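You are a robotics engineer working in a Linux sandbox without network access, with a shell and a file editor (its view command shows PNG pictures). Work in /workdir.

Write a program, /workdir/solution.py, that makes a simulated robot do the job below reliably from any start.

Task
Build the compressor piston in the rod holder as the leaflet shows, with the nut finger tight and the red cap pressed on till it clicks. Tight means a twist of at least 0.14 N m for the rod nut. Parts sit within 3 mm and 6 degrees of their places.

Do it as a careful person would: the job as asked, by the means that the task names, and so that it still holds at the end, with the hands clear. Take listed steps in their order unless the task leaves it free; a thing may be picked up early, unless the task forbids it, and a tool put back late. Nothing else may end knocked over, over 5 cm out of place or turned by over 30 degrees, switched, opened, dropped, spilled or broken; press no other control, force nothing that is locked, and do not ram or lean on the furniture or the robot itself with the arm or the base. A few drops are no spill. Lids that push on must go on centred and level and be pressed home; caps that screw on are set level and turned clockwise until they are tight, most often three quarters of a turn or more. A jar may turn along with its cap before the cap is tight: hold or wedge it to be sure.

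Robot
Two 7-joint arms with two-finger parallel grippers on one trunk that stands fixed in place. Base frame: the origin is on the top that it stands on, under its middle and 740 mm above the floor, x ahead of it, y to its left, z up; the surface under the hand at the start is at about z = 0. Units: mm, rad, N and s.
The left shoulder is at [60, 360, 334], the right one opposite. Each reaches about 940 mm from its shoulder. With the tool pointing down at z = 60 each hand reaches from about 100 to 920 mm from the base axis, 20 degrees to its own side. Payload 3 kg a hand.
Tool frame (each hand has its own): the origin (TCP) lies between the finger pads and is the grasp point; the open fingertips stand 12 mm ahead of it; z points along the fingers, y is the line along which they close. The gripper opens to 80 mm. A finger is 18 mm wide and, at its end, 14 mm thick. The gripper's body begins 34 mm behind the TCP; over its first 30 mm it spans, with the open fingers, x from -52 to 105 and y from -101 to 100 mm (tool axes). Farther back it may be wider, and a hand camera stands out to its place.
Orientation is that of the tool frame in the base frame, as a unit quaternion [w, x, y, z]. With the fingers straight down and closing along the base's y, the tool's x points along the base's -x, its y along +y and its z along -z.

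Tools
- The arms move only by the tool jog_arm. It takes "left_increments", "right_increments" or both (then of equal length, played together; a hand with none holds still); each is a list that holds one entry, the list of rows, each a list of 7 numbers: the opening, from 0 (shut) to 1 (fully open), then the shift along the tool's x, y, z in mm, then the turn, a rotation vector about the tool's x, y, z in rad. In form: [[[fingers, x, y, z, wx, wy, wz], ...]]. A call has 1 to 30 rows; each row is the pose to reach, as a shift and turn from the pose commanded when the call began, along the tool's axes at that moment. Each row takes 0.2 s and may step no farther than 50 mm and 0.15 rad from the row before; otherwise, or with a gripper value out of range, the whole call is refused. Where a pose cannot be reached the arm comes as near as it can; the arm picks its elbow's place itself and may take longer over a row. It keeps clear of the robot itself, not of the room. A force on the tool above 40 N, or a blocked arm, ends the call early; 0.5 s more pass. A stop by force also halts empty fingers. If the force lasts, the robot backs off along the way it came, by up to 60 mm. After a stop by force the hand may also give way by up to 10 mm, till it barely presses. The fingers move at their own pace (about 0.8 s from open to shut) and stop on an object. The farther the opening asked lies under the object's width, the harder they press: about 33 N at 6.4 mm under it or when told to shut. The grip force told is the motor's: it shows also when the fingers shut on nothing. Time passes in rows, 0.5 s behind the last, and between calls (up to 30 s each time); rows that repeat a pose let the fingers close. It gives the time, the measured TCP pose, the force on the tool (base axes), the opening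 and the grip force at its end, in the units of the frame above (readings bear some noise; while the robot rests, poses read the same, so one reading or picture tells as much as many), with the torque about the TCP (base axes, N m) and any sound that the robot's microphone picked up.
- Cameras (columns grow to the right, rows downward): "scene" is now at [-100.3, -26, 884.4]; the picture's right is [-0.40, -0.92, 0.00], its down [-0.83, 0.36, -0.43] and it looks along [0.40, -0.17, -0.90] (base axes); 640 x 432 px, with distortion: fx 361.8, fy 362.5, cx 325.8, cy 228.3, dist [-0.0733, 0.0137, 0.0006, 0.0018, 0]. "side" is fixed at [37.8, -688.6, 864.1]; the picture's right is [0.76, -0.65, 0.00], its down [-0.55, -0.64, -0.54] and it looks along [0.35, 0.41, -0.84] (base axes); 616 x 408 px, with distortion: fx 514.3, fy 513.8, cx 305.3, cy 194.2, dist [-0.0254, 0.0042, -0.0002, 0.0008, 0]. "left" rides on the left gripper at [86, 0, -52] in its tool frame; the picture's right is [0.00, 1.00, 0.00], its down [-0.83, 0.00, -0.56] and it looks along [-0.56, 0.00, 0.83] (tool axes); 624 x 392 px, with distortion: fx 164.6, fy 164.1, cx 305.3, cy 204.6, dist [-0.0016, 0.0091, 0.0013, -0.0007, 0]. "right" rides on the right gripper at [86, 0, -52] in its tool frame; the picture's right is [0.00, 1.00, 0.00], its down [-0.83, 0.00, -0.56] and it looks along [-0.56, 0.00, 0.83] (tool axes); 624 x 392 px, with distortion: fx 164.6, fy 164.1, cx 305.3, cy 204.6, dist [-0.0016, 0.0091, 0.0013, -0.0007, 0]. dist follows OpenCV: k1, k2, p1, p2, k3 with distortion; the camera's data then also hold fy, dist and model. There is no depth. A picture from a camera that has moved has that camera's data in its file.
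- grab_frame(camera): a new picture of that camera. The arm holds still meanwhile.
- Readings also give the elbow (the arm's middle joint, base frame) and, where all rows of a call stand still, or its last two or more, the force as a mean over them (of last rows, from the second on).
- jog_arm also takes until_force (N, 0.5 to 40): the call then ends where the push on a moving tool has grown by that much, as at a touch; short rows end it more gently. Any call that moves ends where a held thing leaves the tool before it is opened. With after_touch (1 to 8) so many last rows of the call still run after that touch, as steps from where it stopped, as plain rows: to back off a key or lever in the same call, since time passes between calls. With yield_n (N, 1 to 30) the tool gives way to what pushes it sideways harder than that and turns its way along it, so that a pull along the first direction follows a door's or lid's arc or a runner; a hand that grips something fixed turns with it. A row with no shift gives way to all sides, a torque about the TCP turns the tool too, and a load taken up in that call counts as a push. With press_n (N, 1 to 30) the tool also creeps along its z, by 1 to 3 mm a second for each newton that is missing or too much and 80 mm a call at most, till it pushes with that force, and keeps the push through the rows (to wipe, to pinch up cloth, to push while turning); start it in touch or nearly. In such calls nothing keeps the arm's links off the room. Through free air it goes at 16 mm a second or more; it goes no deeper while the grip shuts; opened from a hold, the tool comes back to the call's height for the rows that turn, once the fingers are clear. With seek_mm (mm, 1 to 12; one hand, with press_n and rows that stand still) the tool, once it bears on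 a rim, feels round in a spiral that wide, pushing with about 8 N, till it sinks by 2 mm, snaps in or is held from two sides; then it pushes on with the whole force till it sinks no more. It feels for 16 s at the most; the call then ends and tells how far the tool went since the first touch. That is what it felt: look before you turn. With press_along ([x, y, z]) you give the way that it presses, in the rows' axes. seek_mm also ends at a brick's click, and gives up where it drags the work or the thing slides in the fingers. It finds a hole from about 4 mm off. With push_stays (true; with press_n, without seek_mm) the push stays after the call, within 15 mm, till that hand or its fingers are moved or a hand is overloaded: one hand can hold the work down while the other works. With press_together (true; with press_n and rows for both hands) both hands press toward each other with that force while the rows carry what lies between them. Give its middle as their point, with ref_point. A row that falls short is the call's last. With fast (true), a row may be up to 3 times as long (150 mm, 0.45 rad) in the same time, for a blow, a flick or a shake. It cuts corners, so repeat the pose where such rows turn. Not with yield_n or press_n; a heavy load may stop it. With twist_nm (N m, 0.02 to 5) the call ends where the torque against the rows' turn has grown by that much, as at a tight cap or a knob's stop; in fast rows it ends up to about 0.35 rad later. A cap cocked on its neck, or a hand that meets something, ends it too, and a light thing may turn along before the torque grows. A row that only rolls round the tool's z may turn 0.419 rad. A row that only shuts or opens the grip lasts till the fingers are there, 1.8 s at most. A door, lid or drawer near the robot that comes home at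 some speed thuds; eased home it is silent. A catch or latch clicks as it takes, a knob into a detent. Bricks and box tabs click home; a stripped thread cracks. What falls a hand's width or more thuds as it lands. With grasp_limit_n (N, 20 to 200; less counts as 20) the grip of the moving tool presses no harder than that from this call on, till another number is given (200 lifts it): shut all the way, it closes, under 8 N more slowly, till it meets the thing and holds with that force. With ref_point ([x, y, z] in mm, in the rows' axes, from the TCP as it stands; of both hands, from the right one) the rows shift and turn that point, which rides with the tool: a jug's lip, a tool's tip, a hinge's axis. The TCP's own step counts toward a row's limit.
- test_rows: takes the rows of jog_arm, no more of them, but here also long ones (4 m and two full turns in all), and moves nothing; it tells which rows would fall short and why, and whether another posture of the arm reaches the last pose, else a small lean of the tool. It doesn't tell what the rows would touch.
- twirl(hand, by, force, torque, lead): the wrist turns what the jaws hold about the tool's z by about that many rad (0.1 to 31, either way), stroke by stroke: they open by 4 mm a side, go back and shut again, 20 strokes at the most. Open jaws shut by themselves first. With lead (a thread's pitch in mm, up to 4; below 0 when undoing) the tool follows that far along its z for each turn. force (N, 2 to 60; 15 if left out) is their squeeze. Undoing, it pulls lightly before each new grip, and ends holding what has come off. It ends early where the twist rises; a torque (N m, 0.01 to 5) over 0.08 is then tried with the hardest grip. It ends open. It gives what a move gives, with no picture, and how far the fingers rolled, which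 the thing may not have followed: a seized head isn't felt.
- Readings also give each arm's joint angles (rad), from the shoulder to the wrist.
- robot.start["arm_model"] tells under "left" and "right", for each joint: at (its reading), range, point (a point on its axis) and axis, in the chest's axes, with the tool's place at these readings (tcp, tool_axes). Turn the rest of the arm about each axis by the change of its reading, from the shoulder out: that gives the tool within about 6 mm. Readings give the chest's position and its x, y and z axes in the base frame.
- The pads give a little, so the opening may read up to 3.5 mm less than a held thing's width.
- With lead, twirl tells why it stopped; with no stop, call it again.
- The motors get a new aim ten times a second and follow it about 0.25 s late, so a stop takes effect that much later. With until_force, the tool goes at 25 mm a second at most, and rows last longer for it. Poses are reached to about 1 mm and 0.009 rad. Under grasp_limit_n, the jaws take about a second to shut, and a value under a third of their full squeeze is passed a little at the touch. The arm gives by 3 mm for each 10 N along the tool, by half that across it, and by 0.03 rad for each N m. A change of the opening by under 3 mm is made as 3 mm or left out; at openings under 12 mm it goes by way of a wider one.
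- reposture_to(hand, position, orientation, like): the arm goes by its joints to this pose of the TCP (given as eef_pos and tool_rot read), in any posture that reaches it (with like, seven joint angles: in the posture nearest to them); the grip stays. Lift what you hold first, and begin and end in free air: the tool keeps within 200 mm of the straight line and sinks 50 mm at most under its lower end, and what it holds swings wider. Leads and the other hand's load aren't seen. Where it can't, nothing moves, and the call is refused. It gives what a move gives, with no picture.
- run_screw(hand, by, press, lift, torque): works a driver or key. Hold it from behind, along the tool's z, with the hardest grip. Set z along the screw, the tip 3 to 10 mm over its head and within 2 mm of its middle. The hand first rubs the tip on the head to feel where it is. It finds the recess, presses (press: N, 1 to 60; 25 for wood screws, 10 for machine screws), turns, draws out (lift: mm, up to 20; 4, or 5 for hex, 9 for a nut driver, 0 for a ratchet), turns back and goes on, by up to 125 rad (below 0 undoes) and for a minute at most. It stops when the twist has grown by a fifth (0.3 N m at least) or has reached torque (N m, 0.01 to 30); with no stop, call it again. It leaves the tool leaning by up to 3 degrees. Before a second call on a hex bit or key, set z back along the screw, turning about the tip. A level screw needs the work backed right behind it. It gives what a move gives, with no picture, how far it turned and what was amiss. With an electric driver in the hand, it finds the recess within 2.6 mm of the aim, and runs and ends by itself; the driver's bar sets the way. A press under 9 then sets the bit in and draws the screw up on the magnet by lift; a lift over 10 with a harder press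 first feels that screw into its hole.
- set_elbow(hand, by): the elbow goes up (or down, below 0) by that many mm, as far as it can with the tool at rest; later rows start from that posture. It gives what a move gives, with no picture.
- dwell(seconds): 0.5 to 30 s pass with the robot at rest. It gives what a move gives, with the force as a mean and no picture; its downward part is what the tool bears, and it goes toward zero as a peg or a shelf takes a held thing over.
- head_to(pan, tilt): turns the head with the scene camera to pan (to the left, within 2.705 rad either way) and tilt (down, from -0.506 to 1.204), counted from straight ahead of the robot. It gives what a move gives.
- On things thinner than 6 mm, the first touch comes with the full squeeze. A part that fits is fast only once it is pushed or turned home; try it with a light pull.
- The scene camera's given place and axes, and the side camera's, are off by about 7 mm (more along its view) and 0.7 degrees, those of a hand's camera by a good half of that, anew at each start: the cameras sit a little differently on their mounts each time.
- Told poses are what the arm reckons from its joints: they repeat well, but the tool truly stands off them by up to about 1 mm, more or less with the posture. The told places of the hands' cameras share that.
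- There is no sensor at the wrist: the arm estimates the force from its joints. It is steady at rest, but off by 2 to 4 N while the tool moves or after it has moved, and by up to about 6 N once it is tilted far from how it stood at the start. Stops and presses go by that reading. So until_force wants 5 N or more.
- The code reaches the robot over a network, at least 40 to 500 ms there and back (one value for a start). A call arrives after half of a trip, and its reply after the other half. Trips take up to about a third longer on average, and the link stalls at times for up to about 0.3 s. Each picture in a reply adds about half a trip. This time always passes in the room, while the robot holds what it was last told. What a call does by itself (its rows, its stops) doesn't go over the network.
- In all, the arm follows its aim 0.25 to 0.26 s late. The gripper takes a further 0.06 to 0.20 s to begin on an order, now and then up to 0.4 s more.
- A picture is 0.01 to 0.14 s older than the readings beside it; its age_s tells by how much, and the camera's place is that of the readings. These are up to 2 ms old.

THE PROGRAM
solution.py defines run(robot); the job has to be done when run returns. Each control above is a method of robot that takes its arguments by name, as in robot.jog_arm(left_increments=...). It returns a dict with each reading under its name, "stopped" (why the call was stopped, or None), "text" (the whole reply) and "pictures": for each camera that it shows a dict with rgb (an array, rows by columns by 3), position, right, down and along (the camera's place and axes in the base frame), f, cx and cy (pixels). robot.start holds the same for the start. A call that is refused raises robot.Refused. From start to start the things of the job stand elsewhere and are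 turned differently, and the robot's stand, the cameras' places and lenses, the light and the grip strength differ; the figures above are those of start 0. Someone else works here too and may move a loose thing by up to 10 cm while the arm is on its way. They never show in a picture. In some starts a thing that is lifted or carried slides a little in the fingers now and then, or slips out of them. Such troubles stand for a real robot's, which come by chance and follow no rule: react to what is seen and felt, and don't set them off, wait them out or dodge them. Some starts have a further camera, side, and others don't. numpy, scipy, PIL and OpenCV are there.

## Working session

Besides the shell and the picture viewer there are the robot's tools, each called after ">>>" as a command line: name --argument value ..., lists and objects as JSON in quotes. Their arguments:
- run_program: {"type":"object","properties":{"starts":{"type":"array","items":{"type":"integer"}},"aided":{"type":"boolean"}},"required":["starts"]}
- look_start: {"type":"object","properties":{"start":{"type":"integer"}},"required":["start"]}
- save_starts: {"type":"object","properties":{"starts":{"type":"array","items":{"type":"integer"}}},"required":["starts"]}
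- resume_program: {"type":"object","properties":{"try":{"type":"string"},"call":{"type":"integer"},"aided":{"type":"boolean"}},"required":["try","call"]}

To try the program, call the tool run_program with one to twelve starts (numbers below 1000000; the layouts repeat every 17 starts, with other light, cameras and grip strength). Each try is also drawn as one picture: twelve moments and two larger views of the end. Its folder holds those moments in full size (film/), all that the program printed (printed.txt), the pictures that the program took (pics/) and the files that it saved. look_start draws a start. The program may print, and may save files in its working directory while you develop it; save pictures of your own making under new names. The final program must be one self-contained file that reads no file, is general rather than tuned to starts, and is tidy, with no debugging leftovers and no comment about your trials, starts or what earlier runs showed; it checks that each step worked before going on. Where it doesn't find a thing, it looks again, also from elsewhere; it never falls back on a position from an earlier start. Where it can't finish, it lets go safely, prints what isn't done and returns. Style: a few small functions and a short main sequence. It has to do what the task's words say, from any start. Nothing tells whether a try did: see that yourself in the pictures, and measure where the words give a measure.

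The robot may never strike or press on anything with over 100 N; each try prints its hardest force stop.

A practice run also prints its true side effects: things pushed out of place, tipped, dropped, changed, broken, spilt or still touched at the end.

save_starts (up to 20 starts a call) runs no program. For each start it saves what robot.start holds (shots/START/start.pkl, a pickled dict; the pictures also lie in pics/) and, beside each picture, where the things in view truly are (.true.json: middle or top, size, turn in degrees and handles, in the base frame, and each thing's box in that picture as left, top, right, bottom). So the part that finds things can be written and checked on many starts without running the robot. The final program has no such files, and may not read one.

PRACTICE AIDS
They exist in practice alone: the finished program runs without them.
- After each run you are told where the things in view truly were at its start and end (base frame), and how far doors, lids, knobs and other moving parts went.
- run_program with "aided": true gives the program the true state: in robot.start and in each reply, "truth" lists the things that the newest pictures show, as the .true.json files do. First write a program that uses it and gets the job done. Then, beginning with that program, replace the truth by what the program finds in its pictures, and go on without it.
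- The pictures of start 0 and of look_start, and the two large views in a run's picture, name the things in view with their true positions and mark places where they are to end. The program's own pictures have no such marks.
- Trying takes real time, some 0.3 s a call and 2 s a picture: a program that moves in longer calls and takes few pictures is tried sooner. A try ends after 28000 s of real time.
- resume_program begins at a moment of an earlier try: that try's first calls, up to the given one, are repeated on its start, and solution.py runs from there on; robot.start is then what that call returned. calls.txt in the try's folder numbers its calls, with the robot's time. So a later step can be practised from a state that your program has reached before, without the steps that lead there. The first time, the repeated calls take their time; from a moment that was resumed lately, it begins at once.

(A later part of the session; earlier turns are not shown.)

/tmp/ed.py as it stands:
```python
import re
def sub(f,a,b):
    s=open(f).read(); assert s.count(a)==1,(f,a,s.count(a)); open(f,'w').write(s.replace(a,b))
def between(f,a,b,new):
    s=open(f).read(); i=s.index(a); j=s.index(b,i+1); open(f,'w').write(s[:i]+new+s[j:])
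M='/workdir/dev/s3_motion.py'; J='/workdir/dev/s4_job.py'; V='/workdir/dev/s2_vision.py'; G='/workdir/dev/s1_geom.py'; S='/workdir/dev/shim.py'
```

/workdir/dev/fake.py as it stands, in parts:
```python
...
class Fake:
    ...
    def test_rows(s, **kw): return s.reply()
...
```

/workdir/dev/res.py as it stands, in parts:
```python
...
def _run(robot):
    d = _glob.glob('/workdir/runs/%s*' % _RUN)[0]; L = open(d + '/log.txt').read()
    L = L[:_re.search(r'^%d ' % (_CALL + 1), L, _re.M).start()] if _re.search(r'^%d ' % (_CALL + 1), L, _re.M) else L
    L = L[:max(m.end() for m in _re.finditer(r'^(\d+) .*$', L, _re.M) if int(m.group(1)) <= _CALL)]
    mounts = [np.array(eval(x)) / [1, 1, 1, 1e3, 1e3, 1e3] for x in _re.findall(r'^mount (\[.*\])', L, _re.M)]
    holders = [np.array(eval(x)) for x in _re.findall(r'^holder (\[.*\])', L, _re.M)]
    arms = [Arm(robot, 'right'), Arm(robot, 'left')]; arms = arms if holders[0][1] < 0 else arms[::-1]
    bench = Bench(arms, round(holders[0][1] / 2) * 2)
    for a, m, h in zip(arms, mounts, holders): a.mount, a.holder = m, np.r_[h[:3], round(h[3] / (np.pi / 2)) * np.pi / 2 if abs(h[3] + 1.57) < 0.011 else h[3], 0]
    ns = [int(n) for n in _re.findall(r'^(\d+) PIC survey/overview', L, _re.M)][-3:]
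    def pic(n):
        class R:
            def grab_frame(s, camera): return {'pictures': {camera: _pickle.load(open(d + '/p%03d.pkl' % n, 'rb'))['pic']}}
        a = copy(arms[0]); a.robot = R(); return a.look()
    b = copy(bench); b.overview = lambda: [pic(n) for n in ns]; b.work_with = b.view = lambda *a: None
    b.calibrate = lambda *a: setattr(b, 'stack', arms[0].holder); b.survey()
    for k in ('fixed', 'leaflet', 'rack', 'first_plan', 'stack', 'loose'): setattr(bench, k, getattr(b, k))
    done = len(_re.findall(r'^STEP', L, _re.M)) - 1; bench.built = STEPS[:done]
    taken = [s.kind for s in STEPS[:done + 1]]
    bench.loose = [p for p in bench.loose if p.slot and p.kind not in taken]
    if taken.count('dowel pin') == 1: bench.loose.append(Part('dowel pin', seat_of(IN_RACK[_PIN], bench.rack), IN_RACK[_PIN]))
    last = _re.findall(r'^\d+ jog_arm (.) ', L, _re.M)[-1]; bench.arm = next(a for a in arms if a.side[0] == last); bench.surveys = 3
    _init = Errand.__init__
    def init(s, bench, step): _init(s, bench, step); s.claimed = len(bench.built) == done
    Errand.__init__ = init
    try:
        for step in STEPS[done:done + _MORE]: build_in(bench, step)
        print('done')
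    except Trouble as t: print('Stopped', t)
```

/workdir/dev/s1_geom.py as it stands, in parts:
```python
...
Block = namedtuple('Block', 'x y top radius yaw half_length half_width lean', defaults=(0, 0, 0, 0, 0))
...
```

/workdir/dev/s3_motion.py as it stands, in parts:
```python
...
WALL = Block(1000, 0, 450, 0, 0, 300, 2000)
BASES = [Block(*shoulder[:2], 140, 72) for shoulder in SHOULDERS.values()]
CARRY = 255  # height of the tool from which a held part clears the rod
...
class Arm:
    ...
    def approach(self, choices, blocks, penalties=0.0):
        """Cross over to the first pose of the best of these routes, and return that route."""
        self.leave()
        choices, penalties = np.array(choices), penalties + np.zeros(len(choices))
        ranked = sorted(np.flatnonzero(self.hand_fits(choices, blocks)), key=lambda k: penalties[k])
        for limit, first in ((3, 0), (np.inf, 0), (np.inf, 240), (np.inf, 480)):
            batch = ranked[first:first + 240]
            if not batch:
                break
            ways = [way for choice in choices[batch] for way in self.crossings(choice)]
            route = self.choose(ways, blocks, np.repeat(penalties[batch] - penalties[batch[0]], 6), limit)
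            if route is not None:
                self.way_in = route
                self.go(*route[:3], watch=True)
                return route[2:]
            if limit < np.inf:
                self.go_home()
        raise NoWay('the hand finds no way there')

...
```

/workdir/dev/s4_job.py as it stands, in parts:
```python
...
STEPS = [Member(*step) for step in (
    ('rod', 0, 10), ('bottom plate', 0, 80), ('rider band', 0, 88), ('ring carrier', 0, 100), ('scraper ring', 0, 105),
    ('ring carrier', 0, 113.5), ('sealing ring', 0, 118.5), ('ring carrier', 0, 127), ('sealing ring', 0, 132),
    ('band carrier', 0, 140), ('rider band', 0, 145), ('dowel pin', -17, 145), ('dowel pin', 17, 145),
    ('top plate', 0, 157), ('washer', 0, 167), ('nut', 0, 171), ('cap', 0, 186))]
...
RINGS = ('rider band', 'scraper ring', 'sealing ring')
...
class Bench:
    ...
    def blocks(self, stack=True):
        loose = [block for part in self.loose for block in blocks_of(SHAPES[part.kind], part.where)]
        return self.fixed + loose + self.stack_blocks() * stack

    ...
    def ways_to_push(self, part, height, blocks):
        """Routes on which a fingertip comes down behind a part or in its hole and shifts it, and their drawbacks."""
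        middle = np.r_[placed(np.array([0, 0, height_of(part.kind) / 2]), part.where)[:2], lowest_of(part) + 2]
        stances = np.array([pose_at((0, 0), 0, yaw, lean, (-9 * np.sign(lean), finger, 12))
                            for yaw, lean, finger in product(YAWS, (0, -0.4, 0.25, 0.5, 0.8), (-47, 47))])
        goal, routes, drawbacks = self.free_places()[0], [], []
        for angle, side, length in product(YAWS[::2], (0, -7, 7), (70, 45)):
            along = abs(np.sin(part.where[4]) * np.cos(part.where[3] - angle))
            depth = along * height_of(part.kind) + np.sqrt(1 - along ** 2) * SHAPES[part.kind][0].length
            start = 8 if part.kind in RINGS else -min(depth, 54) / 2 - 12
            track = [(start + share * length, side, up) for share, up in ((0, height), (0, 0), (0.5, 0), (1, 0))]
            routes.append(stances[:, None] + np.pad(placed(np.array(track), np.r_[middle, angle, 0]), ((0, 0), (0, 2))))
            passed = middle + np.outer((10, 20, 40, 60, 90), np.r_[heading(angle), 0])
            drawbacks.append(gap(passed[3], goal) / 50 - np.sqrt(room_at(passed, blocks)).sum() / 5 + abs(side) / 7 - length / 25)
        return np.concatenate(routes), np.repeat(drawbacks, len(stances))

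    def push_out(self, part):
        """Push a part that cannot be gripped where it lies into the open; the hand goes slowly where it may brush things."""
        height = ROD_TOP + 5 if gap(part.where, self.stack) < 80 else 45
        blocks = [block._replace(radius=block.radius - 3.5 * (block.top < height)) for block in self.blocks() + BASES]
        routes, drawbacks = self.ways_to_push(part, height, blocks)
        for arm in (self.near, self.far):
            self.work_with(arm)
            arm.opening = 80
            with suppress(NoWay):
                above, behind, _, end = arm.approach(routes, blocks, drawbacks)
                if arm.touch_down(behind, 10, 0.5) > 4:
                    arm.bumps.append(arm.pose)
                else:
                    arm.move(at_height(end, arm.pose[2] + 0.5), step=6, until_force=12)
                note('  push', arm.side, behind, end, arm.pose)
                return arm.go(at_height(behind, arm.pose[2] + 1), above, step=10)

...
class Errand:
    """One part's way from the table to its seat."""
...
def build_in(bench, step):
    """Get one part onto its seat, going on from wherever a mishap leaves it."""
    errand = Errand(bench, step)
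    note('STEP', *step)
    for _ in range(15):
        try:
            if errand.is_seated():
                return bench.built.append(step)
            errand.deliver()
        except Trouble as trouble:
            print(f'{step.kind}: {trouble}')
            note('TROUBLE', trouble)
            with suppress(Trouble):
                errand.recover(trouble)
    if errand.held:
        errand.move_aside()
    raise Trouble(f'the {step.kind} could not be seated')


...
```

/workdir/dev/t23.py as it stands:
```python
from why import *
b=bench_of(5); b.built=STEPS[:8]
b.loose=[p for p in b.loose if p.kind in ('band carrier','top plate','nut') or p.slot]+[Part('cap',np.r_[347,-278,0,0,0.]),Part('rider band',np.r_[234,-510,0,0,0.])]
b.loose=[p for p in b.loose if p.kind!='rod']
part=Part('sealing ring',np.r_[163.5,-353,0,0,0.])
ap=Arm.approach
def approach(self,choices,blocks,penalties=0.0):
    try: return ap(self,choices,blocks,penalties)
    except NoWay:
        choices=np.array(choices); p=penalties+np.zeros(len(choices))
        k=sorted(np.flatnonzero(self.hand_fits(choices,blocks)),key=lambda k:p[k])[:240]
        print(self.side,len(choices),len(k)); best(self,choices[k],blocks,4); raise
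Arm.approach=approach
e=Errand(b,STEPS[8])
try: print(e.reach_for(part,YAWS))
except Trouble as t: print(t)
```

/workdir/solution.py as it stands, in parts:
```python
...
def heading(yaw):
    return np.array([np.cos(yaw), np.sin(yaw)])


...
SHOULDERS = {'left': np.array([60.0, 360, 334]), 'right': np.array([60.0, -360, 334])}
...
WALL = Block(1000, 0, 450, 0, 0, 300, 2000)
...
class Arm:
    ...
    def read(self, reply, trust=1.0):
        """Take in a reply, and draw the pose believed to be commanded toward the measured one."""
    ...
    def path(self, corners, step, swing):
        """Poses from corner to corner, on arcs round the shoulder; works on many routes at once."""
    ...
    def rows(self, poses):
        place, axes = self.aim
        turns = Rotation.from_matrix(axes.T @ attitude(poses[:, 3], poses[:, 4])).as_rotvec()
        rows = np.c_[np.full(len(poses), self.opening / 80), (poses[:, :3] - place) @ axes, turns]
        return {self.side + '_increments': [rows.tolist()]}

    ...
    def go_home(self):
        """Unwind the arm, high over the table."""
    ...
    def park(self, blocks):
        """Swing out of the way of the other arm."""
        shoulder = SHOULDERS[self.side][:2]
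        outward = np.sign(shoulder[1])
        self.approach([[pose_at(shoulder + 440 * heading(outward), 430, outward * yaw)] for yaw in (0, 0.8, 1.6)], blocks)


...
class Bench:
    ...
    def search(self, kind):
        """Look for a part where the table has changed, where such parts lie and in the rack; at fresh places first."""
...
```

```bash
cd /workdir && grep -v "jog_arm\|test_rows\|PIC\|  loose\|reposture" runs/050_start200/log.txt | cut -c1-220 | sed -n '/STEP dowel pin 17/,$p' | grep -v "  search"; grep "push_out" runs/050_start200/log.txt | grep "touch_down\|push_out t\|push_out/move" | cut -c1-200 | head -30
```

```text
STEP dowel pin 17 145
  inspect dowel pin [456, 396] [467.85, 434.18, 7.9, 1.77, 1.57] 0.22 -7.31
  spot dowel pin [455.85, 395.25, 10.0, -1.5, 0.0] 0.5 0.28
  grasp left Hold(leans=(0, -0.25), point=(-3.5, 0, 9), height=16.5, opening=20, width=4.9) [-0.52, 0.0, 0.0]
  spot dowel pin [455.81, 394.86, 10.0, -1.5, 0.0] 0.39 0.39
  width 0.0
TROUBLE it is not between the fingers
  inspect dowel pin [362, 264] [404.46, 242.46, 2.9, 2.2, 1.57] 0.45 3.7
TROUBLE neither hand could take it where it lay
  inspect dowel pin [472, 464] [484.87, 448.11, 2.9, 1.46, 1.57] 0.23 -9.48
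  inspect dowel pin [458, 364] [469.48, 323.21, 7.9, 2.02, 1.57] 0.28 -4.06
  inspect dowel pin [398, 250] [404.64, 242.23, 2.9, 2.15, 1.57] 0.56 4.53
  push left [390.36, 273.1, 16.56, -2.88, -0.4] [390.36, 343.1, 16.56, -2.88, -0.4] [390.36, 343.1, 18.5, -2.88, -0.4]
TROUBLE neither hand could take it where it lay
  inspect dowel pin [394, 276] [401.5, 270.41, 2.9, 2.35, 1.57] 0.57 9.13
  push left [397.46, 306.43, 16.85, 0.26, 0.5] [362.46, 367.05, 16.85, 0.26, 0.5] [362.46, 367.05, 17.35, 0.26, 0.5]
TROUBLE neither hand could take it where it lay
  inspect dowel pin [390, 278] [398.67, 273.06, 2.9, 2.42, 1.57] 0.53 9.3
  push left [370.75, 295.14, 16.82, 0.79, 0.8] [335.75, 355.77, 16.82, 0.79, 0.8] [367.5, 306.6, 18.7, 0.78, 0.8]
TROUBLE neither hand could take it where it lay
  inspect dowel pin [472, 464] [486.88, 451.36, 7.9, 1.64, 1.57] 0.29 -0.77
  inspect dowel pin [390, 284] [400.06, 279.19, 2.9, 2.45, 1.57] 0.65 13.58
  push left [363.96, 291.68, 16.82, 1.05, 0.8] [328.96, 352.3, 16.82, 1.05, 0.8] [328.96, 352.3, 17.32, 1.05, 0.8]
TROUBLE neither hand could take it where it lay
  inspect dowel pin [394, 308] [402.26, 300.76, 2.9, 2.36, 1.57] 0.7 14.61
  grasp left Hold(leans=(0, 0.25, 0.5, 0.8, -0.25, -0.45), point=(-6.1, 0, 9.1), height=10.6, opening=25.8, width=None) [-1.04, -0.45, 1.12]
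  width 4.7
  aside left [220.0, 0.0, 15.72, -3.4, -0.45] -0.45
  inspect dowel pin [224, 2] [231.24, -1.93, 2.9, 2.87, 1.57] 0.69 12.93
  grasp left Hold(leans=(1.57,), point=(-12, 0, 9.5), height=10.6, opening=20, width=4.9) [-0.27, -0.0, 1.57]
  width 4.7
  goal [-0.03, 0.47, 0.0, -0.01, 0.0] 0.57
  lower [0.0, 0.0, 0.0, 0.0, 0.0] [-0.02, -0.57, 0.79] stopped in row 19 (left hand): the force on the tool changed by as much as was asked; the commanded pose now lies on the row's line, as far along as the tool got
  pat 1.3 stopped in row 8 (left hand): the force on the tool changed by as much as was asked; the commanded pose now lies on the row's line, as far along as the tool got 
192 jog_arm l build_in/deliver/pick/reach_for/push_out/touch_down t 1500.1 p [390.7, 273.2, 85.6] w 80.0 F [0.5, -0.5, 1.3] q [0.49, 0.12, -0.28, 2.66, 0.32, 0.75, -2.94] {'until_force': 8}  
193 jog_arm l build_in/deliver/pick/reach_for/push_out/touch_down t 1505.4 p [390.7, 272.3, 18.0] w 80.0 F [0.1, 0.3, 1.0] q [0.48, 0.35, -0.22, 2.6, 0.5, 0.61, -3.1] {'until_force': 8}  
194 jog_arm l build_in/deliver/pick/reach_for/push_out t 1509.0 p [390.2, 343.1, 18.3] w 80.0 F [0.7, -1.0, -1.0] q [0.38, 0.35, -0.3, 2.62, 0.41, 0.61, -3.19] {'until_force': 12}  
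227 jog_arm l build_in/deliver/pick/reach_for/push_out/touch_down t 1573.8 p [398.7, 306.4, 86.9] w 79.7 F [-0.4, -0.1, 1.8] q [-0.17, 0.17, 0.25, 2.58, 0.16, 0.87, 0.22] {'until_force': 8}  
228 jog_arm l build_in/deliver/pick/reach_for/push_out/touch_down t 1579.0 p [398.2, 306.5, 17.0] w 79.7 F [0.5, 0.1, 1.7] q [-0.2, 0.39, 0.26, 2.55, 0.09, 0.69, 0.25] {'until_force': 8}  
229 jog_arm l build_in/deliver/pick/reach_for/push_out t 1582.6 p [362.9, 366.5, 17.7] w 79.7 F [0.9, -1.0, 1.2] q [-0.28, 0.33, 0.19, 2.66, 0.04, 0.65, 0.14] {'until_force': 12}  
261 jog_arm l build_in/deliver/pick/reach_for/push_out/touch_down t 1641.8 p [371.7, 294.7, 86.8] w 80.0 F [1.8, -0.5, 2.2] q [-0.26, 0.22, 0.22, 2.58, 0.54, 1.05, 0.31] {'until_force': 8}  
262 jog_arm l build_in/deliver/pick/reach_for/push_out/touch_down t 1646.9 p [371.5, 294.5, 17.9] w 80.0 F [1.1, -0.5, 2.4] q [-0.29, 0.45, 0.24, 2.52, 0.54, 0.89, 0.26] {'until_force': 8}  
263 jog_arm l build_in/deliver/pick/reach_for/push_out t 1648.5 p [367.5, 306.6, 18.7] w 80.0 F [1.7, 0.4, 3.6] q [-0.31, 0.44, 0.23, 2.53, 0.52, 0.9, 0.23] {'until_force': 12}  
306 jog_arm l build_in/deliver/pick/reach_for/push_out/touch_down t 1727.5 p [365.2, 292.9, 84.8] w 79.4 F [0.6, -0.9, 2.1] q [-0.27, 0.17, 0.19, 2.67, 0.76, 0.97, 0.32] {'until_force': 8}  
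307 jog_arm l build_in/deliver/pick/reach_for/push_out/touch_down t 1732.6 p [364.6, 292.1, 15.9] w 79.4 F [1.9, -0.9, 2.1] q [-0.31, 0.42, 0.24, 2.61, 0.8, 0.8, 0.23] {'until_force': 8}  
308 jog_arm l build_in/deliver/pick/reach_for/push_out t 1736.2 p [329.5, 352.6, 16.6] w 79.4 F [1.5, -0.8, 0.2] q [-0.39, 0.38, 0.14, 2.67, 0.69, 0.83, 0.14] {'until_force': 12}  
```

```bash
cd /workdir && sed -i 's/for _ in range(15):/for _ in range(20):/' dev/s4_job.py && dev/mkres 048_start209 387 1 1
```

```text
1412 solution.py
```

>>> resume_program --try "048_start209" --call 387 --aided true

```text
start 209: the program ran to its end; ended at 3397 s after 1682 calls; force stops 0; side effects: none; picture: runs/051_start209/film.png
truly, at the start (base frame, mm): piston rod middle [518.0, 31.0, 103.0], turned -98.0 degrees; bottom plate middle [218.0, -186.0, 10.0], turned -116.0 degrees; rider band middle [234.0, -510.0, 6.0], turned -72.0 degrees; ring carrier middle [186.0, -47.0, 7.0], turned -87.0 degrees; scraper ring middle [335.0, -392.0, 4.0], turned -62.0 degrees; ring carrier middle [248.0, 27.0, 7.0], turned -96.0 degrees; sealing ring middle [215.0, -302.0, 4.0], turned -79.0 degrees; ring carrier middle [213.0, 122.0, 7.0], turned -97.0 degrees; sealing ring middle [213.0, -426.0, 4.0], turned -96.0 degrees; band carrier middle [324.0, 33.0, 9.0], turned -100.0 degrees; rider band middle [414.0, -497.0, 6.0], turned -123.0 degrees; dowel pin middle [512.0, -19.0, 21.0], turned -98.0 degrees; dowel pin middle [508.0, -48.0, 21.0], turned -98.0 degrees; top plate middle [407.0, 136.0, 5.0], turned -114.0 degrees; rod washer middle [504.0, -80.0, 20.0], turned -98.0 degrees; rod nut middle [388.0, -272.0, 6.0], turned -89.0 degrees
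truly, at the end (base frame, mm): piston rod middle [360.0, -180.0, 103.0], turned -90.0 degrees; bottom plate middle [360.0, -180.0, 90.0], turned -160.0 degrees; rider band middle [234.0, -510.0, 6.0], turned -72.0 degrees; ring carrier middle [360.0, -180.0, 107.0], turned -98.0 degrees; scraper ring middle [360.0, -179.0, 109.0], turned -62.0 degrees; ring carrier middle [360.0, -180.0, 120.0], turned -126.0 degrees; sealing ring middle [163.0, -352.0, 4.0], turned -81.0 degrees; ring carrier middle [360.0, -180.0, 134.0], turned -112.0 degrees; sealing ring middle [360.0, -180.0, 123.0], turned -51.0 degrees; band carrier middle [324.0, 33.0, 9.0], turned -100.0 degrees; rider band middle [360.0, -180.0, 94.0], turned 29.0 degrees; top plate middle [407.0, 136.0, 5.0], turned -114.0 degrees; rod washer middle [504.0, -80.0, 20.0], turned -97.0 degrees; rod nut middle [388.0, -272.0, 6.0], turned -89.0 degrees; thread cap middle [347.0, -278.0, 7.0], turned -126.0 degrees
sealing ring: neither hand could take it where it lay
sealing ring: neither hand could take it where it lay
sealing ring: neither hand could take it where it lay
sealing ring: neither hand could take it where it lay
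sealing ring: neither hand could take it where it lay
sealing ring: neither hand could take it where it lay
sealing ring: neither hand could take it where it lay
sealing ring: neither hand could take it where it lay
sealing ring: neither hand could take it where it lay
sealing ring: neither hand could take it where it lay
sealing ring: neither hand could take it where it lay
sealing ring: neither hand could take it where it lay
sealing ring: neither hand could take it where it lay
sealing ring: neither hand could take it where it lay
sealing ring: neither hand could take it where it lay
sealing ring: neither hand could take it where it lay
sealing ring: neither hand could take it where it lay
sealing ring: neither hand could take it where it lay
sealing ring: neither hand could take it where it lay
sealing ring: neither hand could take it where it lay
Stopped the sealing ring could not be seated
robot time 3396.6 calls 1682 cpu 549
```

```bash
cd /workdir; grep -c "  push" runs/051_start209/log.txt; sed -n '1,/TROUBLE/p' runs/051_start209/log.txt | grep -v "PIC\|  loose" | sed -n '/  inspect/,$p' | cut -c1-420 | tail -32
```

```text
4
48 test_rows {} right hand would fall short: row 10, 11 (row 10: the arm would meet the robot's body; short by 9.0 mm and 0.0 rad; another posture of the arm reaches the last pose)
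49 test_rows {} right hand would fall short: row 10, 11 (row 10: the arm would meet the robot's body; short by 9.0 mm and 0.0 rad; another posture of the arm reaches the last pose)
50 test_rows {} right hand would fall short: row 10, 11 (row 10: the arm would meet the robot's body; short by 12.0 mm and 0.0 rad; another posture of the arm reaches the last pose)
51 test_rows {} right hand would fall short: row 10, 11 (row 10: the arm would meet the robot's body; short by 5.0 mm and 0.0 rad; another posture of the arm reaches the last pose)
52 test_rows {} right hand would fall short: row 10, 11 (row 10: the arm would meet the robot's body; short by 5.0 mm and 0.0 rad; another posture of the arm reaches the last pose)
53 test_rows {} right hand would fall short: row 10, 11 (row 10: the arm would meet the robot's body; short by 5.0 mm and 0.0 rad; another posture of the arm reaches the last pose)
54 test_rows {} right hand would fall short: row 10, 11 (row 10: the arm would meet the robot's body; short by 9.0 mm and 0.0 rad; another posture of the arm reaches the last pose)
55 test_rows {} right hand would fall short: row 9, 10 (row 9: the arm would meet the robot's body; short by 5.0 mm and 0.0 rad; another posture of the arm reaches the last pose)
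56 test_rows {} right hand would fall short: row 10, 11 (row 10: the arm would meet the robot's body; short by 5.0 mm and 0.0 rad; another posture of the arm reaches the last pose)
57 test_rows {} right hand would fall short: row 10, 11 (row 10: the arm would meet the robot's body; short by 37.0 mm and 0.0 rad; another posture of the arm reaches the last pose)
59 jog_arm r build_in/deliver/pick/reach_for/push_out/work_with/park/approach/go t 885.9 p [298.1, -730.5, 429.4] w 80.0 F [0.0, -0.8, 0.8] q [-0.39, -0.44, -0.52, 2.21, -0.22, 1.33, -0.01]   
60 jog_arm l build_in/deliver/pick/reach_for/push_out/approach/go_home t 894.0 p [298.5, 730.5, 429.5] w 80.0 F [-0.1, 0.6, -1.4] q [-0.4, -0.44, -0.51, 2.2, -0.21, 1.33, -0.01]   
61 reposture_to l build_in/deliver/pick/reach_for/push_out/approach/go_home t 896.1 p [498.6, 270.1, 424.8] w 80.0 F [-0.2, 0.6, -2.3] q [0.18, -0.35, 0.03, 2.2, 0.0, 1.3, -0.2] {'like': [0.2, -0.35, 0.0, 2.2, 0.0, 1.3, -0.2]}  
62 test_rows {} left hand would fall short: row 18, 19, 20, 21, 22 (row 18: the arm would meet the robot's body; short by 28.0 mm and 0.0 rad; another posture of the arm reaches the last pose)
63 test_rows {} left hand would fall short: row 19, 20, 21, 22, 23 (row 19: the arm would meet the robot's body; short by 34.0 mm and 0.0 rad; another posture of the arm reaches the last pose)
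64 test_rows {} left hand would fall short: row 18, 19, 20, 21, 22 (row 18: the arm would meet the robot's body; short by 31.0 mm and 0.0 rad; another posture of the arm reaches the last pose)
65 test_rows {} left hand would fall short: row 19, 20, 21, 22, 23 (row 19: the arm would meet the robot's body; short by 37.0 mm and 0.0 rad; another posture of the arm reaches the last pose)
66 test_rows {} left hand would fall short: row 16, 17 (row 16: the arm would meet the robot's body; short by 9.0 mm and 0.0 rad; another posture of the arm reaches the last pose)
67 test_rows {} left hand would fall short: row 17, 18, 19, 20, 21 (row 17: the arm would meet the robot's body; short by 28.0 mm and 0.0 rad; another posture of the arm reaches the last pose)
68 test_rows {} left hand would fall short: row 19, 20 (row 19: the arm would meet the robot's body; short by 10.0 mm and 0.0 rad; another posture of the arm reaches the last pose)
69 test_rows {} left hand would fall short: row 17, 18, 19, 20, 21 (row 17: the arm would meet the other arm; short by 30.0 mm and 0.0 rad; another posture of the arm reaches the last pose)
70 test_rows {} left hand would fall short: row 18, 19, 20, 21 (row 18: the arm would meet the robot's body; short by 24.0 mm and 0.0 rad; another posture of the arm reaches the last pose)
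71 test_rows {} left hand would fall short: row 20, 21, 22, 23 (row 20: the arm would meet the robot's body; short by 31.0 mm and 0.0 rad; another posture of the arm reaches the last pose)
72 test_rows {} left hand would fall short: row 19, 20, 21, 22 (row 19: the arm would meet the robot's body; short by 31.0 mm and 0.0 rad; another posture of the arm reaches the last pose)
73 test_rows {} left hand would fall short: row 18, 19, 20, 21, 22 (row 18: the arm would meet the robot's body; short by 24.0 mm and 0.0 rad; another posture of the arm reaches the last pose)
74 test_rows {} left hand would fall short: row 19, 20 (row 19: the arm would meet the robot's body; short by 10.0 mm and 0.0 rad; another posture of the arm reaches the last pose)
75 test_rows {} left hand would fall short: row 16, 17, 19 (row 16: the arm would meet the robot's body; short by 10.0 mm and 0.0 rad; no clear posture reaches the last pose from here; it does with the tool turned by [-0.349, 0.087, 0.384] rad about the base axes)
76 test_rows {} left hand would fall short: row 18, 19, 20, 21, 22 (row 18: the arm would meet the robot's body; short by 27.0 mm and 0.0 rad; another posture of the arm reaches the last pose)
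77 test_rows {} left hand would fall short: row 19, 20 (row 19: the arm would meet the robot's body; short by 4.0 mm and 0.0 rad; another posture of the arm reaches the last pose)
78 test_rows {} left hand would fall short: row 19, 20 (row 19: the arm would meet the robot's body; short by 18.0 mm and 0.0 rad; another posture of the arm reaches the last pose)
79 test_rows {} left hand would fall short: row 17, 18, 19, 20, 21 (row 17: the arm would meet the other arm; short by 30.0 mm and 0.0 rad; another posture of the arm reaches the last pose)
TROUBLE neither hand could take it where it lay
```

```bash
cd /workdir && grep -B4 -A3 "  push" runs/051_start209/log.txt | cut -c1-330 | head -40; grep -h "test_rows" runs/048*/log.txt | grep -c "robot's body";  grep -h "test_rows" runs/048*/log.txt | grep "fall short" | sed 's/.*(row [0-9]*: //; s/;.*//' | sort | uniq -c; grep -n "test_rows" dev/shim.py
```

```text
126 test_rows {} right hand would fall short: row 11 (row 11: the arm would meet the robot's body; short by 44.0 mm and 0.0 rad; another posture of the arm reaches the last pose)
127 test_rows {} right hand would fall short: row 10, 11 (row 10: the arm would meet the robot's body; short by 7.0 mm and 0.0 rad; another posture of the arm reaches the last pose)
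129 jog_arm r build_in/deliver/pick/reach_for/push_out/approach/go t 1001.9 p [189.9, -399.2, 61.1] w 80.0 F [-0.3, -1.5, -0.2] q [0.01, 0.06, -0.07, 3.0, -0.3, 0.87, -0.04]   
130 jog_arm r build_in/deliver/pick/reach_for/push_out/touch_down t 1003.0 p [190.1, -399.2, 61.3] w 80.0 F [-0.1, -1.5, -0.2] q [0.01, 0.06, -0.07, 3.0, -0.3, 0.87, -0.04] {'until_force': 8} right hand out of reach, approached as far as the arm can: row 1 (row 1: the arm would meet the robot's body; short by 6.0 mm and 0.0 rad)
  push right [188.25, -399.96, 16.82, 0.26, 0.8] [248.87, -364.96, 16.82, 0.26, 0.8] [190.1, -399.2, 61.3, 0.26, 0.8]
131 jog_arm r build_in/deliver/pick/reach_for/push_out/go t 1004.5 p [190.1, -399.2, 61.3] w 80.0 F [-0.1, -1.5, -0.1] q [0.01, 0.06, -0.07, 3.0, -0.3, 0.87, -0.04]   
TROUBLE neither hand could take it where it lay
132 jog_arm r build_in/recover/let_go/grip t 1005.8 p [190.1, -399.2, 61.3] w 80.0 F [-0.1, -1.5, -0.2] q [0.01, 0.06, -0.07, 3.0, -0.3, 0.87, -0.04]   
--
837 test_rows {} right hand would fall short: row 10, 11 (row 10: the arm would meet the robot's body; short by 6.0 mm and 0.0 rad; another posture of the arm reaches the last pose)
838 test_rows {} right hand would fall short: row 11 (row 11: the arm would meet the robot's body; short by 43.0 mm and 0.0 rad; another posture of the arm reaches the last pose)
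840 jog_arm r build_in/deliver/pick/reach_for/push_out/approach/go t 2072.8 p [210.2, -381.6, 61.5] w 80.0 F [1.4, -2.2, 1.3] q [0.15, 0.06, 0.06, 3.0, -0.55, 0.87, -0.06]   
841 jog_arm r build_in/deliver/pick/reach_for/push_out/touch_down t 2073.9 p [210.4, -381.7, 60.4] w 80.0 F [1.1, -2.2, 2.0] q [0.15, 0.06, 0.05, 3.0, -0.55, 0.86, -0.05] {'until_force': 8} right hand out of reach, approached as far as the arm can: row 1 (row 1: the arm would meet the robot's body; short by 4.0 mm and 0.0 rad) 
  push right [208.87, -382.71, 16.82, 0.79, 0.8] [269.49, -417.71, 16.82, 0.79, 0.8] [210.4, -381.7, 60.4, 0.79, 0.8]
842 jog_arm r build_in/deliver/pick/reach_for/push_out/go t 2075.3 p [210.4, -381.7, 60.5] w 80.0 F [1.1, -2.2, 2.1] q [0.15, 0.06, 0.05, 3.0, -0.55, 0.86, -0.05]   
TROUBLE neither hand could take it where it lay
843 jog_arm r build_in/recover/let_go/grip t 2076.5 p [210.4, -381.7, 60.5] w 80.0 F [1.0, -2.2, 2.1] q [0.15, 0.06, 0.05, 3.0, -0.55, 0.86, -0.05]   
--
1085 test_rows {} right hand would fall short: row 10, 11 (row 10: the arm would meet the robot's body; short by 6.0 mm and 0.0 rad; another posture of the arm reaches the last pose)
1086 test_rows {} right hand would fall short: row 11 (row 11: the arm would meet the robot's body; short by 46.0 mm and 0.0 rad; another posture of the arm reaches the last pose)
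1088 jog_arm r build_in/deliver/pick/reach_for/push_out/approach/go t 2458.0 p [189.9, -306.4, 61.6] w 79.6 F [-1.3, -1.4, -1.0] q [0.1, 0.06, 0.03, 3.0, 0.36, 0.87, 0.04]   
1089 jog_arm r build_in/deliver/pick/reach_for/push_out/touch_down t 2459.1 p [190.1, -306.3, 61.7] w 79.6 F [-1.3, -1.4, -1.0] q [0.1, 0.05, 0.03, 3.0, 0.36, 0.87, 0.04] {'until_force': 8} right hand out of reach, approached as far as the arm can: row 1 (row 1: the arm would meet the robot's body; short by 5.0 mm and 0.0 rad) 
  push right [188.51, -306.28, 16.82, -0.26, 0.8] [249.13, -341.28, 16.82, -0.26, 0.8] [190.1, -306.3, 61.7, -0.26, 0.8]
1090 jog_arm r build_in/deliver/pick/reach_for/push_out/go t 2460.6 p [190.0, -306.3, 61.7] w 79.6 F [-1.3, -1.4, -1.0] q [0.1, 0.05, 0.03, 3.0, 0.36, 0.87, 0.04]   
TROUBLE neither hand could take it where it lay
1091 jog_arm r build_in/recover/let_go/grip t 2461.8 p [190.0, -306.3, 61.7] w 79.6 F [-1.3, -1.4, -1.0] q [0.1, 0.05, 0.03, 3.0, 0.36, 0.87, 0.04]   
--
1500 test_rows {} right hand would fall short: row 10, 11 (row 10: the arm would meet the robot's body; short by 6.0 mm and 0.0 rad; another posture of the arm reaches the last pose)
1501 test_rows {} right hand would fall short: row 10, 11 (row 10: the arm would meet the robot's body; short by 7.0 mm and 0.0 rad; another posture of the arm reaches the last pose)
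1503 jog_arm r build_in/deliver/pick/reach_for/push_out/approach/go t 3122.2 p [190.4, -400.0, 61.9] w 80.0 F [-0.3, 0.1, -1.3] q [0.02, 0.05, -0.08, 3.0, -0.3, 0.88, -0.04]   
1504 jog_arm r build_in/deliver/pick/reach_for/push_out/touch_down t 3123.3 p [190.5, -400.1, 62.0] w 80.0 F [-0.2, 0.1, -1.2] q [0.02, 0.05, -0.08, 3.0, -0.3, 0.88, -0.04] {'until_force': 8} right hand out of reach, approached as far as the arm can: row 1 (row 1: the arm would meet the robot's body; short by 6.0 mm and 0.0 rad)
  push right [188.31, -399.95, 16.82, 0.26, 0.8] [248.93, -364.95, 16.82, 0.26, 0.8] [190.5, -400.1, 62.0, 0.27, 0.8]
1505 jog_arm r build_in/deliver/pick/reach_for/push_out/go t 3124.8 p [190.5, -400.1, 62.0] w 80.0 F [-0.3, 0.2, -1.3] q [0.02, 0.05, -0.08, 3.0, -0.3, 0.88, -0.04]   
TROUBLE neither hand could take it where it lay
1506 jog_arm r build_in/recover/let_go/grip t 3126.1 p [190.5, -400.1, 62.0] w 80.0 F [-0.2, 0.2, -1.3] q [0.02, 0.05, -0.08, 3.0, -0.3, 0.88, -0.04]   
17
      2 joint 2, 4, 7 at its end (1 is at the shoulder)
     39 joint 2, 7 at its end (1 is at the shoulder)
      1 joint 4 at its end (1 is at the shoulder)
     11 joint 5, 6 at its end (1 is at the shoulder)
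      4 joint 7 at its end (1 is at the shoulder)
     17 the arm would meet the robot's body
```

```bash
cd /workdir && cat dev/shim.py | head -40; cat dev/mk; cat > dev/probe.py <<'E'

def _run(robot):
    import re
    arms=[Arm(robot,'right'),Arm(robot,'left')]; sh=SHOULDERS['right']
    for arm in arms:
        if arm.side=='left': arms[0].park([WALL]); arm.read(arms[0].reply)
        arm.go_home()
        for opening in (80,0):
          arm.opening=opening
          for bear in ((0,) if arm.side=='right' else (0,0.8)):
            for lean in (0.5,0.8,0.95,-0.4):
                out=[]
                for off in (0,0.5,1.0,1.57) if opening else (0,1.0):
                    yaw=bear+off+(np.pi if lean<0 else 0)*(1 if off<0 else -1)
                    z=2+12*np.cos(lean)+9*abs(np.sin(lean))
                    P=[np.r_[sh[:2]+R*heading(bear),h,yaw,lean] for R,h in [(330,200),(300,z)]]
                    poses=arm.path([arm.pose,*P],90,0.3); poses=poses[np.unique(np.linspace(0,len(poses)-1,10).round().astype(int))]
                    Rs=np.arange(240,80,-8); poses=np.r_[poses,[np.r_[sh[:2]+R*heading(bear),z,yaw,lean] for R in Rs]]
                    t=robot.test_rows(**arm.rows(poses))['text']; m=re.search(r'\(row (\d+): ([^;]*); short by ([\d.]+)',t)
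                    k=int(m.group(1))-1-(len(poses)-len(Rs)) if m else None
                    out.append('%.1f:'%off+('all' if not m else 'early' if k<0 else '%d'%(Rs[k]+float(m.group(3))))+(' '+m.group(2)[-10:] if m else ''))
                print(arm.side,opening,'bear',bear,'lean',lean,' | '.join(out))
E
dev/mk probe; tail -5 solution.py | cut -c1-100
```

```text
# ---- development only: logs every call and keeps every picture
import pickle as _pickle, traceback as _tb, time as _time
class _Log:
    def __init__(s, robot):
        s.robot = robot; s.start = robot.start; s.Refused = robot.Refused; s.n = 0; s.f = open('log.txt', 'w'); s.last = robot.start
        _pickle.dump({k: v for k, v in robot.start.items()}, open('start.pkl', 'wb'))
    def __getattr__(s, name):
        def call(**kw):
            s.n += 1
            side = kw.get('hand') or (kw.get('camera') if kw.get('camera') in ('left', 'right') else 'left' if 'left_increments' in kw else 'right')
            extra = {k: (np.round(v, 2).tolist() if isinstance(v, (list, float)) else v) for k, v in kw.items() if 'incr' not in k and k not in ('position', 'orientation', 'hand')}
            who = '/'.join(f.name for f in _tb.extract_stack()[:-1] if 'solution' in f.filename and f.name not in ('run', 'move', '<listcomp>', '<lambda>', '_run'))
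            try: r = getattr(s.robot, name)(**kw)
            except s.Refused as e:
                s.n -= 1
                print('REFUSED', name, side, extra, e, file=s.f, flush=True); raise
            if name == 'grab_frame':
                l = s.last
                _pickle.dump(dict(pic=r['pictures'][kw['camera']], p=np.array(l[side + '_eef_pos']), R=Rotation.from_quat(np.roll(l[side + '_tool_rot'], -1)).as_matrix(), w=l[side + '_gripper_width'], truth=r.get('truth'), who=who), open('p%03d.pkl' % s.n, 'wb'))
                print(s.n, 'PIC', who, file=s.f, flush=True)
            elif 'time' in r and side + '_eef_pos' in r:
                s.last = r
                known = ('time', 'left_', 'right_', 'chest', 'head', 'left joints', 'right joints', 'stops so', 'stopped in')
                rest = [l for l in r['text'].split('\n') if not l.startswith(known)]
                print(s.n, name, side[0], who, 't', r['time'], 'p', r[side + '_eef_pos'], 'w', r[side + '_gripper_width'], 'F', r[side + '_ft_force'],
                      'q', np.round(r[side + '_joint angles'], 2).tolist(), extra or '', ' | '.join(rest), '' if not r.get('stopped') or 'as much as was asked' in r['stopped'] else 'STOP ' + r['stopped'][:110], file=s.f, flush=True)
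            elif 'every row is in reach' not in r['text']: print(s.n, name, extra, r['text'][:300], file=s.f, flush=True)
            return r
        return call
_run = run
def note(*a):
    print(*[np.round(x, 2).tolist() if isinstance(x, (np.ndarray, float, np.floating)) else x for x in a], file=_LOG.f, flush=True)
def run(robot):
    global _LOG
    _LOG = _Log(robot); t = _time.process_time()
    _run(_LOG)
    print('robot time', _LOG.last['time'], 'calls', _LOG.n, 'cpu', round(_time.process_time() - t))
#!/bin/bash
cd /workdir; cat dev/s1_geom.py dev/s2_vision.py dev/s3_motion.py dev/s4_job.py dev/shim.py ${1:+dev/$1.py} > solution.py; python -c "import ast;ast.parse(open('solution.py').read())"; python -m pyflakes solution.py 2>/dev/null; wc -l solution.py
1402 solution.py
                    Rs=np.arange(240,80,-8); poses=np.r_[poses,[np.r_[sh[:2]+R*heading(bear),z,yaw,l
                    t=robot.test_rows(**arm.rows(poses))['text']; m=re.search(r'\(row (\d+): ([^;]*)
                    k=int(m.group(1))-1-(len(poses)-len(Rs)) if m else None
                    out.append('%.1f:'%off+('all' if not m else 'early' if k<0 else '%d'%(Rs[k]+floa
                print(arm.side,opening,'bear',bear,'lean',lean,' | '.join(out))
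```

>>> run_program --starts '[209]' --aided true

```text
start 209: the program ran to its end; ended at 40 s after 78 calls; force stops 0; side effects: none; picture: runs/052_start209/film.png
truly, at the start (base frame, mm): piston rod middle [518.0, 31.0, 103.0], turned -98.0 degrees; bottom plate middle [218.0, -186.0, 10.0], turned -116.0 degrees; rider band middle [234.0, -510.0, 6.0], turned -72.0 degrees; ring carrier middle [186.0, -47.0, 7.0], turned -87.0 degrees; scraper ring middle [335.0, -392.0, 4.0], turned -62.0 degrees; ring carrier middle [248.0, 27.0, 7.0], turned -96.0 degrees; sealing ring middle [215.0, -302.0, 4.0], turned -79.0 degrees; ring carrier middle [213.0, 122.0, 7.0], turned -97.0 degrees; sealing ring middle [213.0, -426.0, 4.0], turned -96.0 degrees; band carrier middle [324.0, 33.0, 9.0], turned -100.0 degrees; rider band middle [414.0, -497.0, 6.0], turned -123.0 degrees; dowel pin middle [512.0, -19.0, 21.0], turned -98.0 degrees; dowel pin middle [508.0, -48.0, 21.0], turned -98.0 degrees; top plate middle [407.0, 136.0, 5.0], turned -114.0 degrees; rod washer middle [504.0, -80.0, 20.0], turned -98.0 degrees; rod nut middle [388.0, -272.0, 6.0], turned -89.0 degrees
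truly, at the end (base frame, mm): piston rod middle [518.0, 31.0, 103.0], turned -98.0 degrees; bottom plate middle [218.0, -186.0, 10.0], turned -116.0 degrees; rider band middle [234.0, -510.0, 6.0], turned -72.0 degrees; ring carrier middle [186.0, -47.0, 7.0], turned -87.0 degrees; scraper ring middle [335.0, -392.0, 4.0], turned -62.0 degrees; ring carrier middle [248.0, 27.0, 7.0], turned -96.0 degrees; sealing ring middle [215.0, -302.0, 4.0], turned -79.0 degrees; ring carrier middle [213.0, 122.0, 7.0], turned -97.0 degrees; sealing ring middle [213.0, -426.0, 4.0], turned -96.0 degrees; band carrier middle [324.0, 33.0, 9.0], turned -100.0 degrees; rider band middle [414.0, -497.0, 6.0], turned -123.0 degrees; top plate middle [407.0, 136.0, 5.0], turned -114.0 degrees; rod washer middle [504.0, -80.0, 20.0], turned -98.0 degrees; rod nut middle [388.0, -272.0, 6.0], turned -89.0 degrees; thread cap middle [347.0, -278.0, 7.0], turned -126.0 degrees
right 80 bear 0 lean 0.5 0.0:165 bot's body | 0.5:160 bot's body | 1.0:166 bot's body | 1.6:201 bot's body
right 80 bear 0 lean 0.8 0.0:132 bot's body | 0.5:133 bot's body | 1.0:154 bot's body | 1.6:200 bot's body
right 80 bear 0 lean 0.95 0.0:117 bot's body | 0.5:120 bot's body | 1.0:148 bot's body | 1.6:199 bot's body
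right 80 bear 0 lean -0.4 0.0:183 bot's body | 0.5:149  shoulder) | 1.0:171 bot's body | 1.6:202  shoulder)
right 0 bear 0 lean 0.5 0.0:165 bot's body | 1.0:166 bot's body
right 0 bear 0 lean 0.8 0.0:132 bot's body | 1.0:154 bot's body
right 0 bear 0 lean 0.95 0.0:117 bot's body | 1.0:148 bot's body
right 0 bear 0 lean -0.4 0.0:183 bot's body | 1.0:171 bot's body
left 80 bear 0 lean 0.5 0.0:early  stretched | 0.5:159 bot's body | 1.0:165 bot's body | 1.6:260  other arm
left 80 bear 0 lean 0.8 0.0:early  stretched | 0.5:135 bot's body | 1.0:153 bot's body | 1.6:200 bot's body
left 80 bear 0 lean 0.95 0.0:early  stretched | 0.5:121 bot's body | 1.0:147 bot's body | 1.6:199 bot's body
left 80 bear 0 lean -0.4 0.0:early  stretched | 0.5:136 bot's body | 1.0:170 bot's body | 1.6:202 bot's body
left 80 bear 0.8 lean 0.5 0.0:167 bot's body | 0.5:163 bot's body | 1.0:183 bot's body | 1.6:early  shoulder)
left 80 bear 0.8 lean 0.8 0.0:136 bot's body | 0.5:138 bot's body | 1.0:175 bot's body | 1.6:early bot's body
left 80 bear 0.8 lean 0.95 0.0:120 bot's body | 0.5:124 bot's body | 1.0:295  shoulder) | 1.6:early bot's body
left 80 bear 0.8 lean -0.4 0.0:135 bot's body | 0.5:139 bot's body | 1.0:169 bot's body | 1.6:205 bot's body
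left 0 bear 0 lean 0.5 0.0:early  stretched | 1.0:165 bot's body
left 0 bear 0 lean 0.8 0.0:early  stretched | 1.0:153 bot's body
left 0 bear 0 lean 0.95 0.0:early  stretched | 1.0:147 bot's body
left 0 bear 0 lean -0.4 0.0:early  stretched | 1.0:170 bot's body
left 0 bear 0.8 lean 0.5 0.0:167 bot's body | 1.0:183 bot's body
left 0 bear 0.8 lean 0.8 0.0:136 bot's body | 1.0:175 bot's body
left 0 bear 0.8 lean 0.95 0.0:120 bot's body | 1.0:295  shoulder)
left 0 bear 0.8 lean -0.4 0.0:135 bot's body | 1.0:169 bot's body
robot time 22.3 calls 78 cpu 0
```

```bash
cd /workdir && python - <<'E'
exec(open('/tmp/ed.py').read())
sub(M,"BASES = [Block(*shoulder[:2], 140, 72) for shoulder in SHOULDERS.values()]","BASES = [Block(*shoulder[:2], 150, 92) for shoulder in SHOULDERS.values()]  # as wide as the robot keeps clear of them")
sub(M,"        choices, penalties = np.array(choices), penalties + np.zeros(len(choices))\n","        choices, penalties, blocks = np.array(choices), penalties + np.zeros(len(choices)), blocks + BASES\n")
sub(J,"for block in self.blocks() + BASES]\n        routes, drawbacks = self.ways_to_push(part, height, blocks)","for block in self.blocks()]\n        routes, drawbacks = self.ways_to_push(part, height, blocks + BASES)")
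sub(J,"(0, -0.4, 0.25, 0.5, 0.8), (-47, 47)","(0, -0.4, 0.3, 0.6, 0.9), (-47, 47)")
sub(J,"start = 8 if part.kind in RINGS","start = 10 if part.kind in RINGS")
E
dev/py dev/t23.py | tail -3; (dev/py dev/plan.py 0 1 2 3 4 5 6 7 8 > /tmp/a.txt 2>&1 & dev/py dev/plan.py 9 10 11 12 13 14 15 16 > /tmp/b.txt 2>&1; wait); grep -hv "aside" /tmp/a.txt /tmp/b.txt
```

```text
  -8.7 yaw 30 lean 0.80 short 0.05 slack -0.08 j4 room (30, (32, 32, 13)) fixed (141, (8, 17, 2)) self (1, (0, 31, 38)) low 143 n 33
  push right [ 198.95585586 -386.80047738   16.50926181    0.52359878    0.9       ] [ 259.57763413 -351.80047738   16.50926181    0.52359878    0.9       ] [ 259.57763413 -351.80047738   17.00926181    0.52359878    0.9       ]
neither hand could take it where it lay
0 cal 0.8 1.1 0.7 0.4 0.2 1.3 0.2 1.4 0.2 1.1 0.4 1.3 2.3 2.0 1.3 2.2 F1.7 2.8 homes 4
1 cal 1.2 1.3 3.2 0.1 0.6 0.2 0.5 0.3 0.7 0.1 0.3 0.2 1.9 2.1 0.4 1.7 1.2 ? homes 2
2 cal 1.2 1.3 0.4 0.1 1.3 0.2 0.5 0.3 1.0 0.2 0.2 0.2 1.9 2.0 0.3 1.7 1.2 ? homes 2
3 cal 1.2 1.4 0.4 0.1 1.7 0.2 1.7 0.8 0.7 0.1 0.2 0.1 1.9 2.0 0.5 1.7 1.3 ? homes 2
4 cal 1.2 1.3 0.5 0.2 1.7 0.2 0.6 0.8 0.9 0.1 0.2 0.1 2.0 2.1 0.4 1.7 1.1 ? homes 1
5 cal 0.8 1.1 0.9 0.6 0.3 0.3 0.5 1.7 1.0 1.5 0.9 0.6 1.9 2.0 0.3 1.7 2.9 2.4 homes 4
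6 cal 1.2 1.3 0.8 0.1 1.1 0.2 0.3 0.2 1.4 0.1 0.3 0.1 2.5 2.3 0.3 1.8 1.1 ? homes 0
7 cal 1.2 1.3 0.6 0.1 2.9 0.2 2.5 0.5 1.3 0.1 0.2 0.1 2.1 2.5 0.3 1.8 1.1 2.7 homes 2
8 cal 1.2 1.3 2.4 0.2 1.0 0.2 1.5 0.4 3.2 0.1 0.3 0.1 2.1 2.3 0.5 1.7 1.2 ? homes 1
9 cal 1.2 1.4 (F0.00 1.5) 1.7 0.1 1.3 0.2 1.2 0.9 1.3 0.2 0.3 0.2 2.0 2.1 0.5 1.7 2.0 1.1 homes 3
10 cal 1.2 1.4 0.6 0.1 0.7 0.1 1.1 1.3 0.7 0.1 0.5 0.2 2.1 2.1 0.7 2.0 0.8 ? homes 1
11 cal 1.2 1.3 1.6 0.1 0.2 0.2 0.7 0.4 1.1 0.2 0.2 0.2 1.9 2.0 0.4 1.7 1.2 0.2 homes 2
12 cal 1.2 1.3 (F0.00 0.4) 0.2 0.1 0.5 0.3 1.4 0.4 1.0 0.1 0.5 0.2 2.3 2.4 0.4 1.7 1.1 3.0 homes 3
13 cal 1.2 1.3 0.5 0.1 1.0 0.1 1.6 0.2 1.2 0.9 0.8 0.2 2.2 2.3 0.6 1.7 1.1 ? homes 1
14 cal 0.8 1.1 0.7 0.5 0.2 1.0 0.4 0.4 1.5 1.6 0.3 0.8 1.9 2.0 0.3 1.7 F1.8 ? homes 7
15 cal 1.2 1.3 1.2 0.1 0.4 0.2 2.5 0.4 1.0 0.2 0.8 0.4 2.1 2.1 0.5 1.8 0.9 ? homes 1
16 cal 1.2 1.3 0.4 0.1 1.8 0.2 0.6 0.2 ? 0.2 0.3 0.2 2.0 2.1 0.3 1.7 2.1 0.2 homes 2
```

```bash
cd /workdir && python - <<'E'
exec(open('/tmp/ed.py').read())
sub('/workdir/dev/res.py',"    try:\n        for step in STEPS[done","""    _rec, count = Errand.recover, []
    def recover(s, trouble):
        _rec(s, trouble); count.append(1)
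        if len(count) > 3: raise KeyError
    Errand.recover = recover
    try:
        for step in STEPS[done""")
sub('/workdir/dev/res.py',"    except Trouble as t: print('Stopped', t)","    except (Trouble, KeyError) as t: print('Stopped', t)")
E
dev/mkres 048_start209 387 1 1
```

```text
1417 solution.py
```

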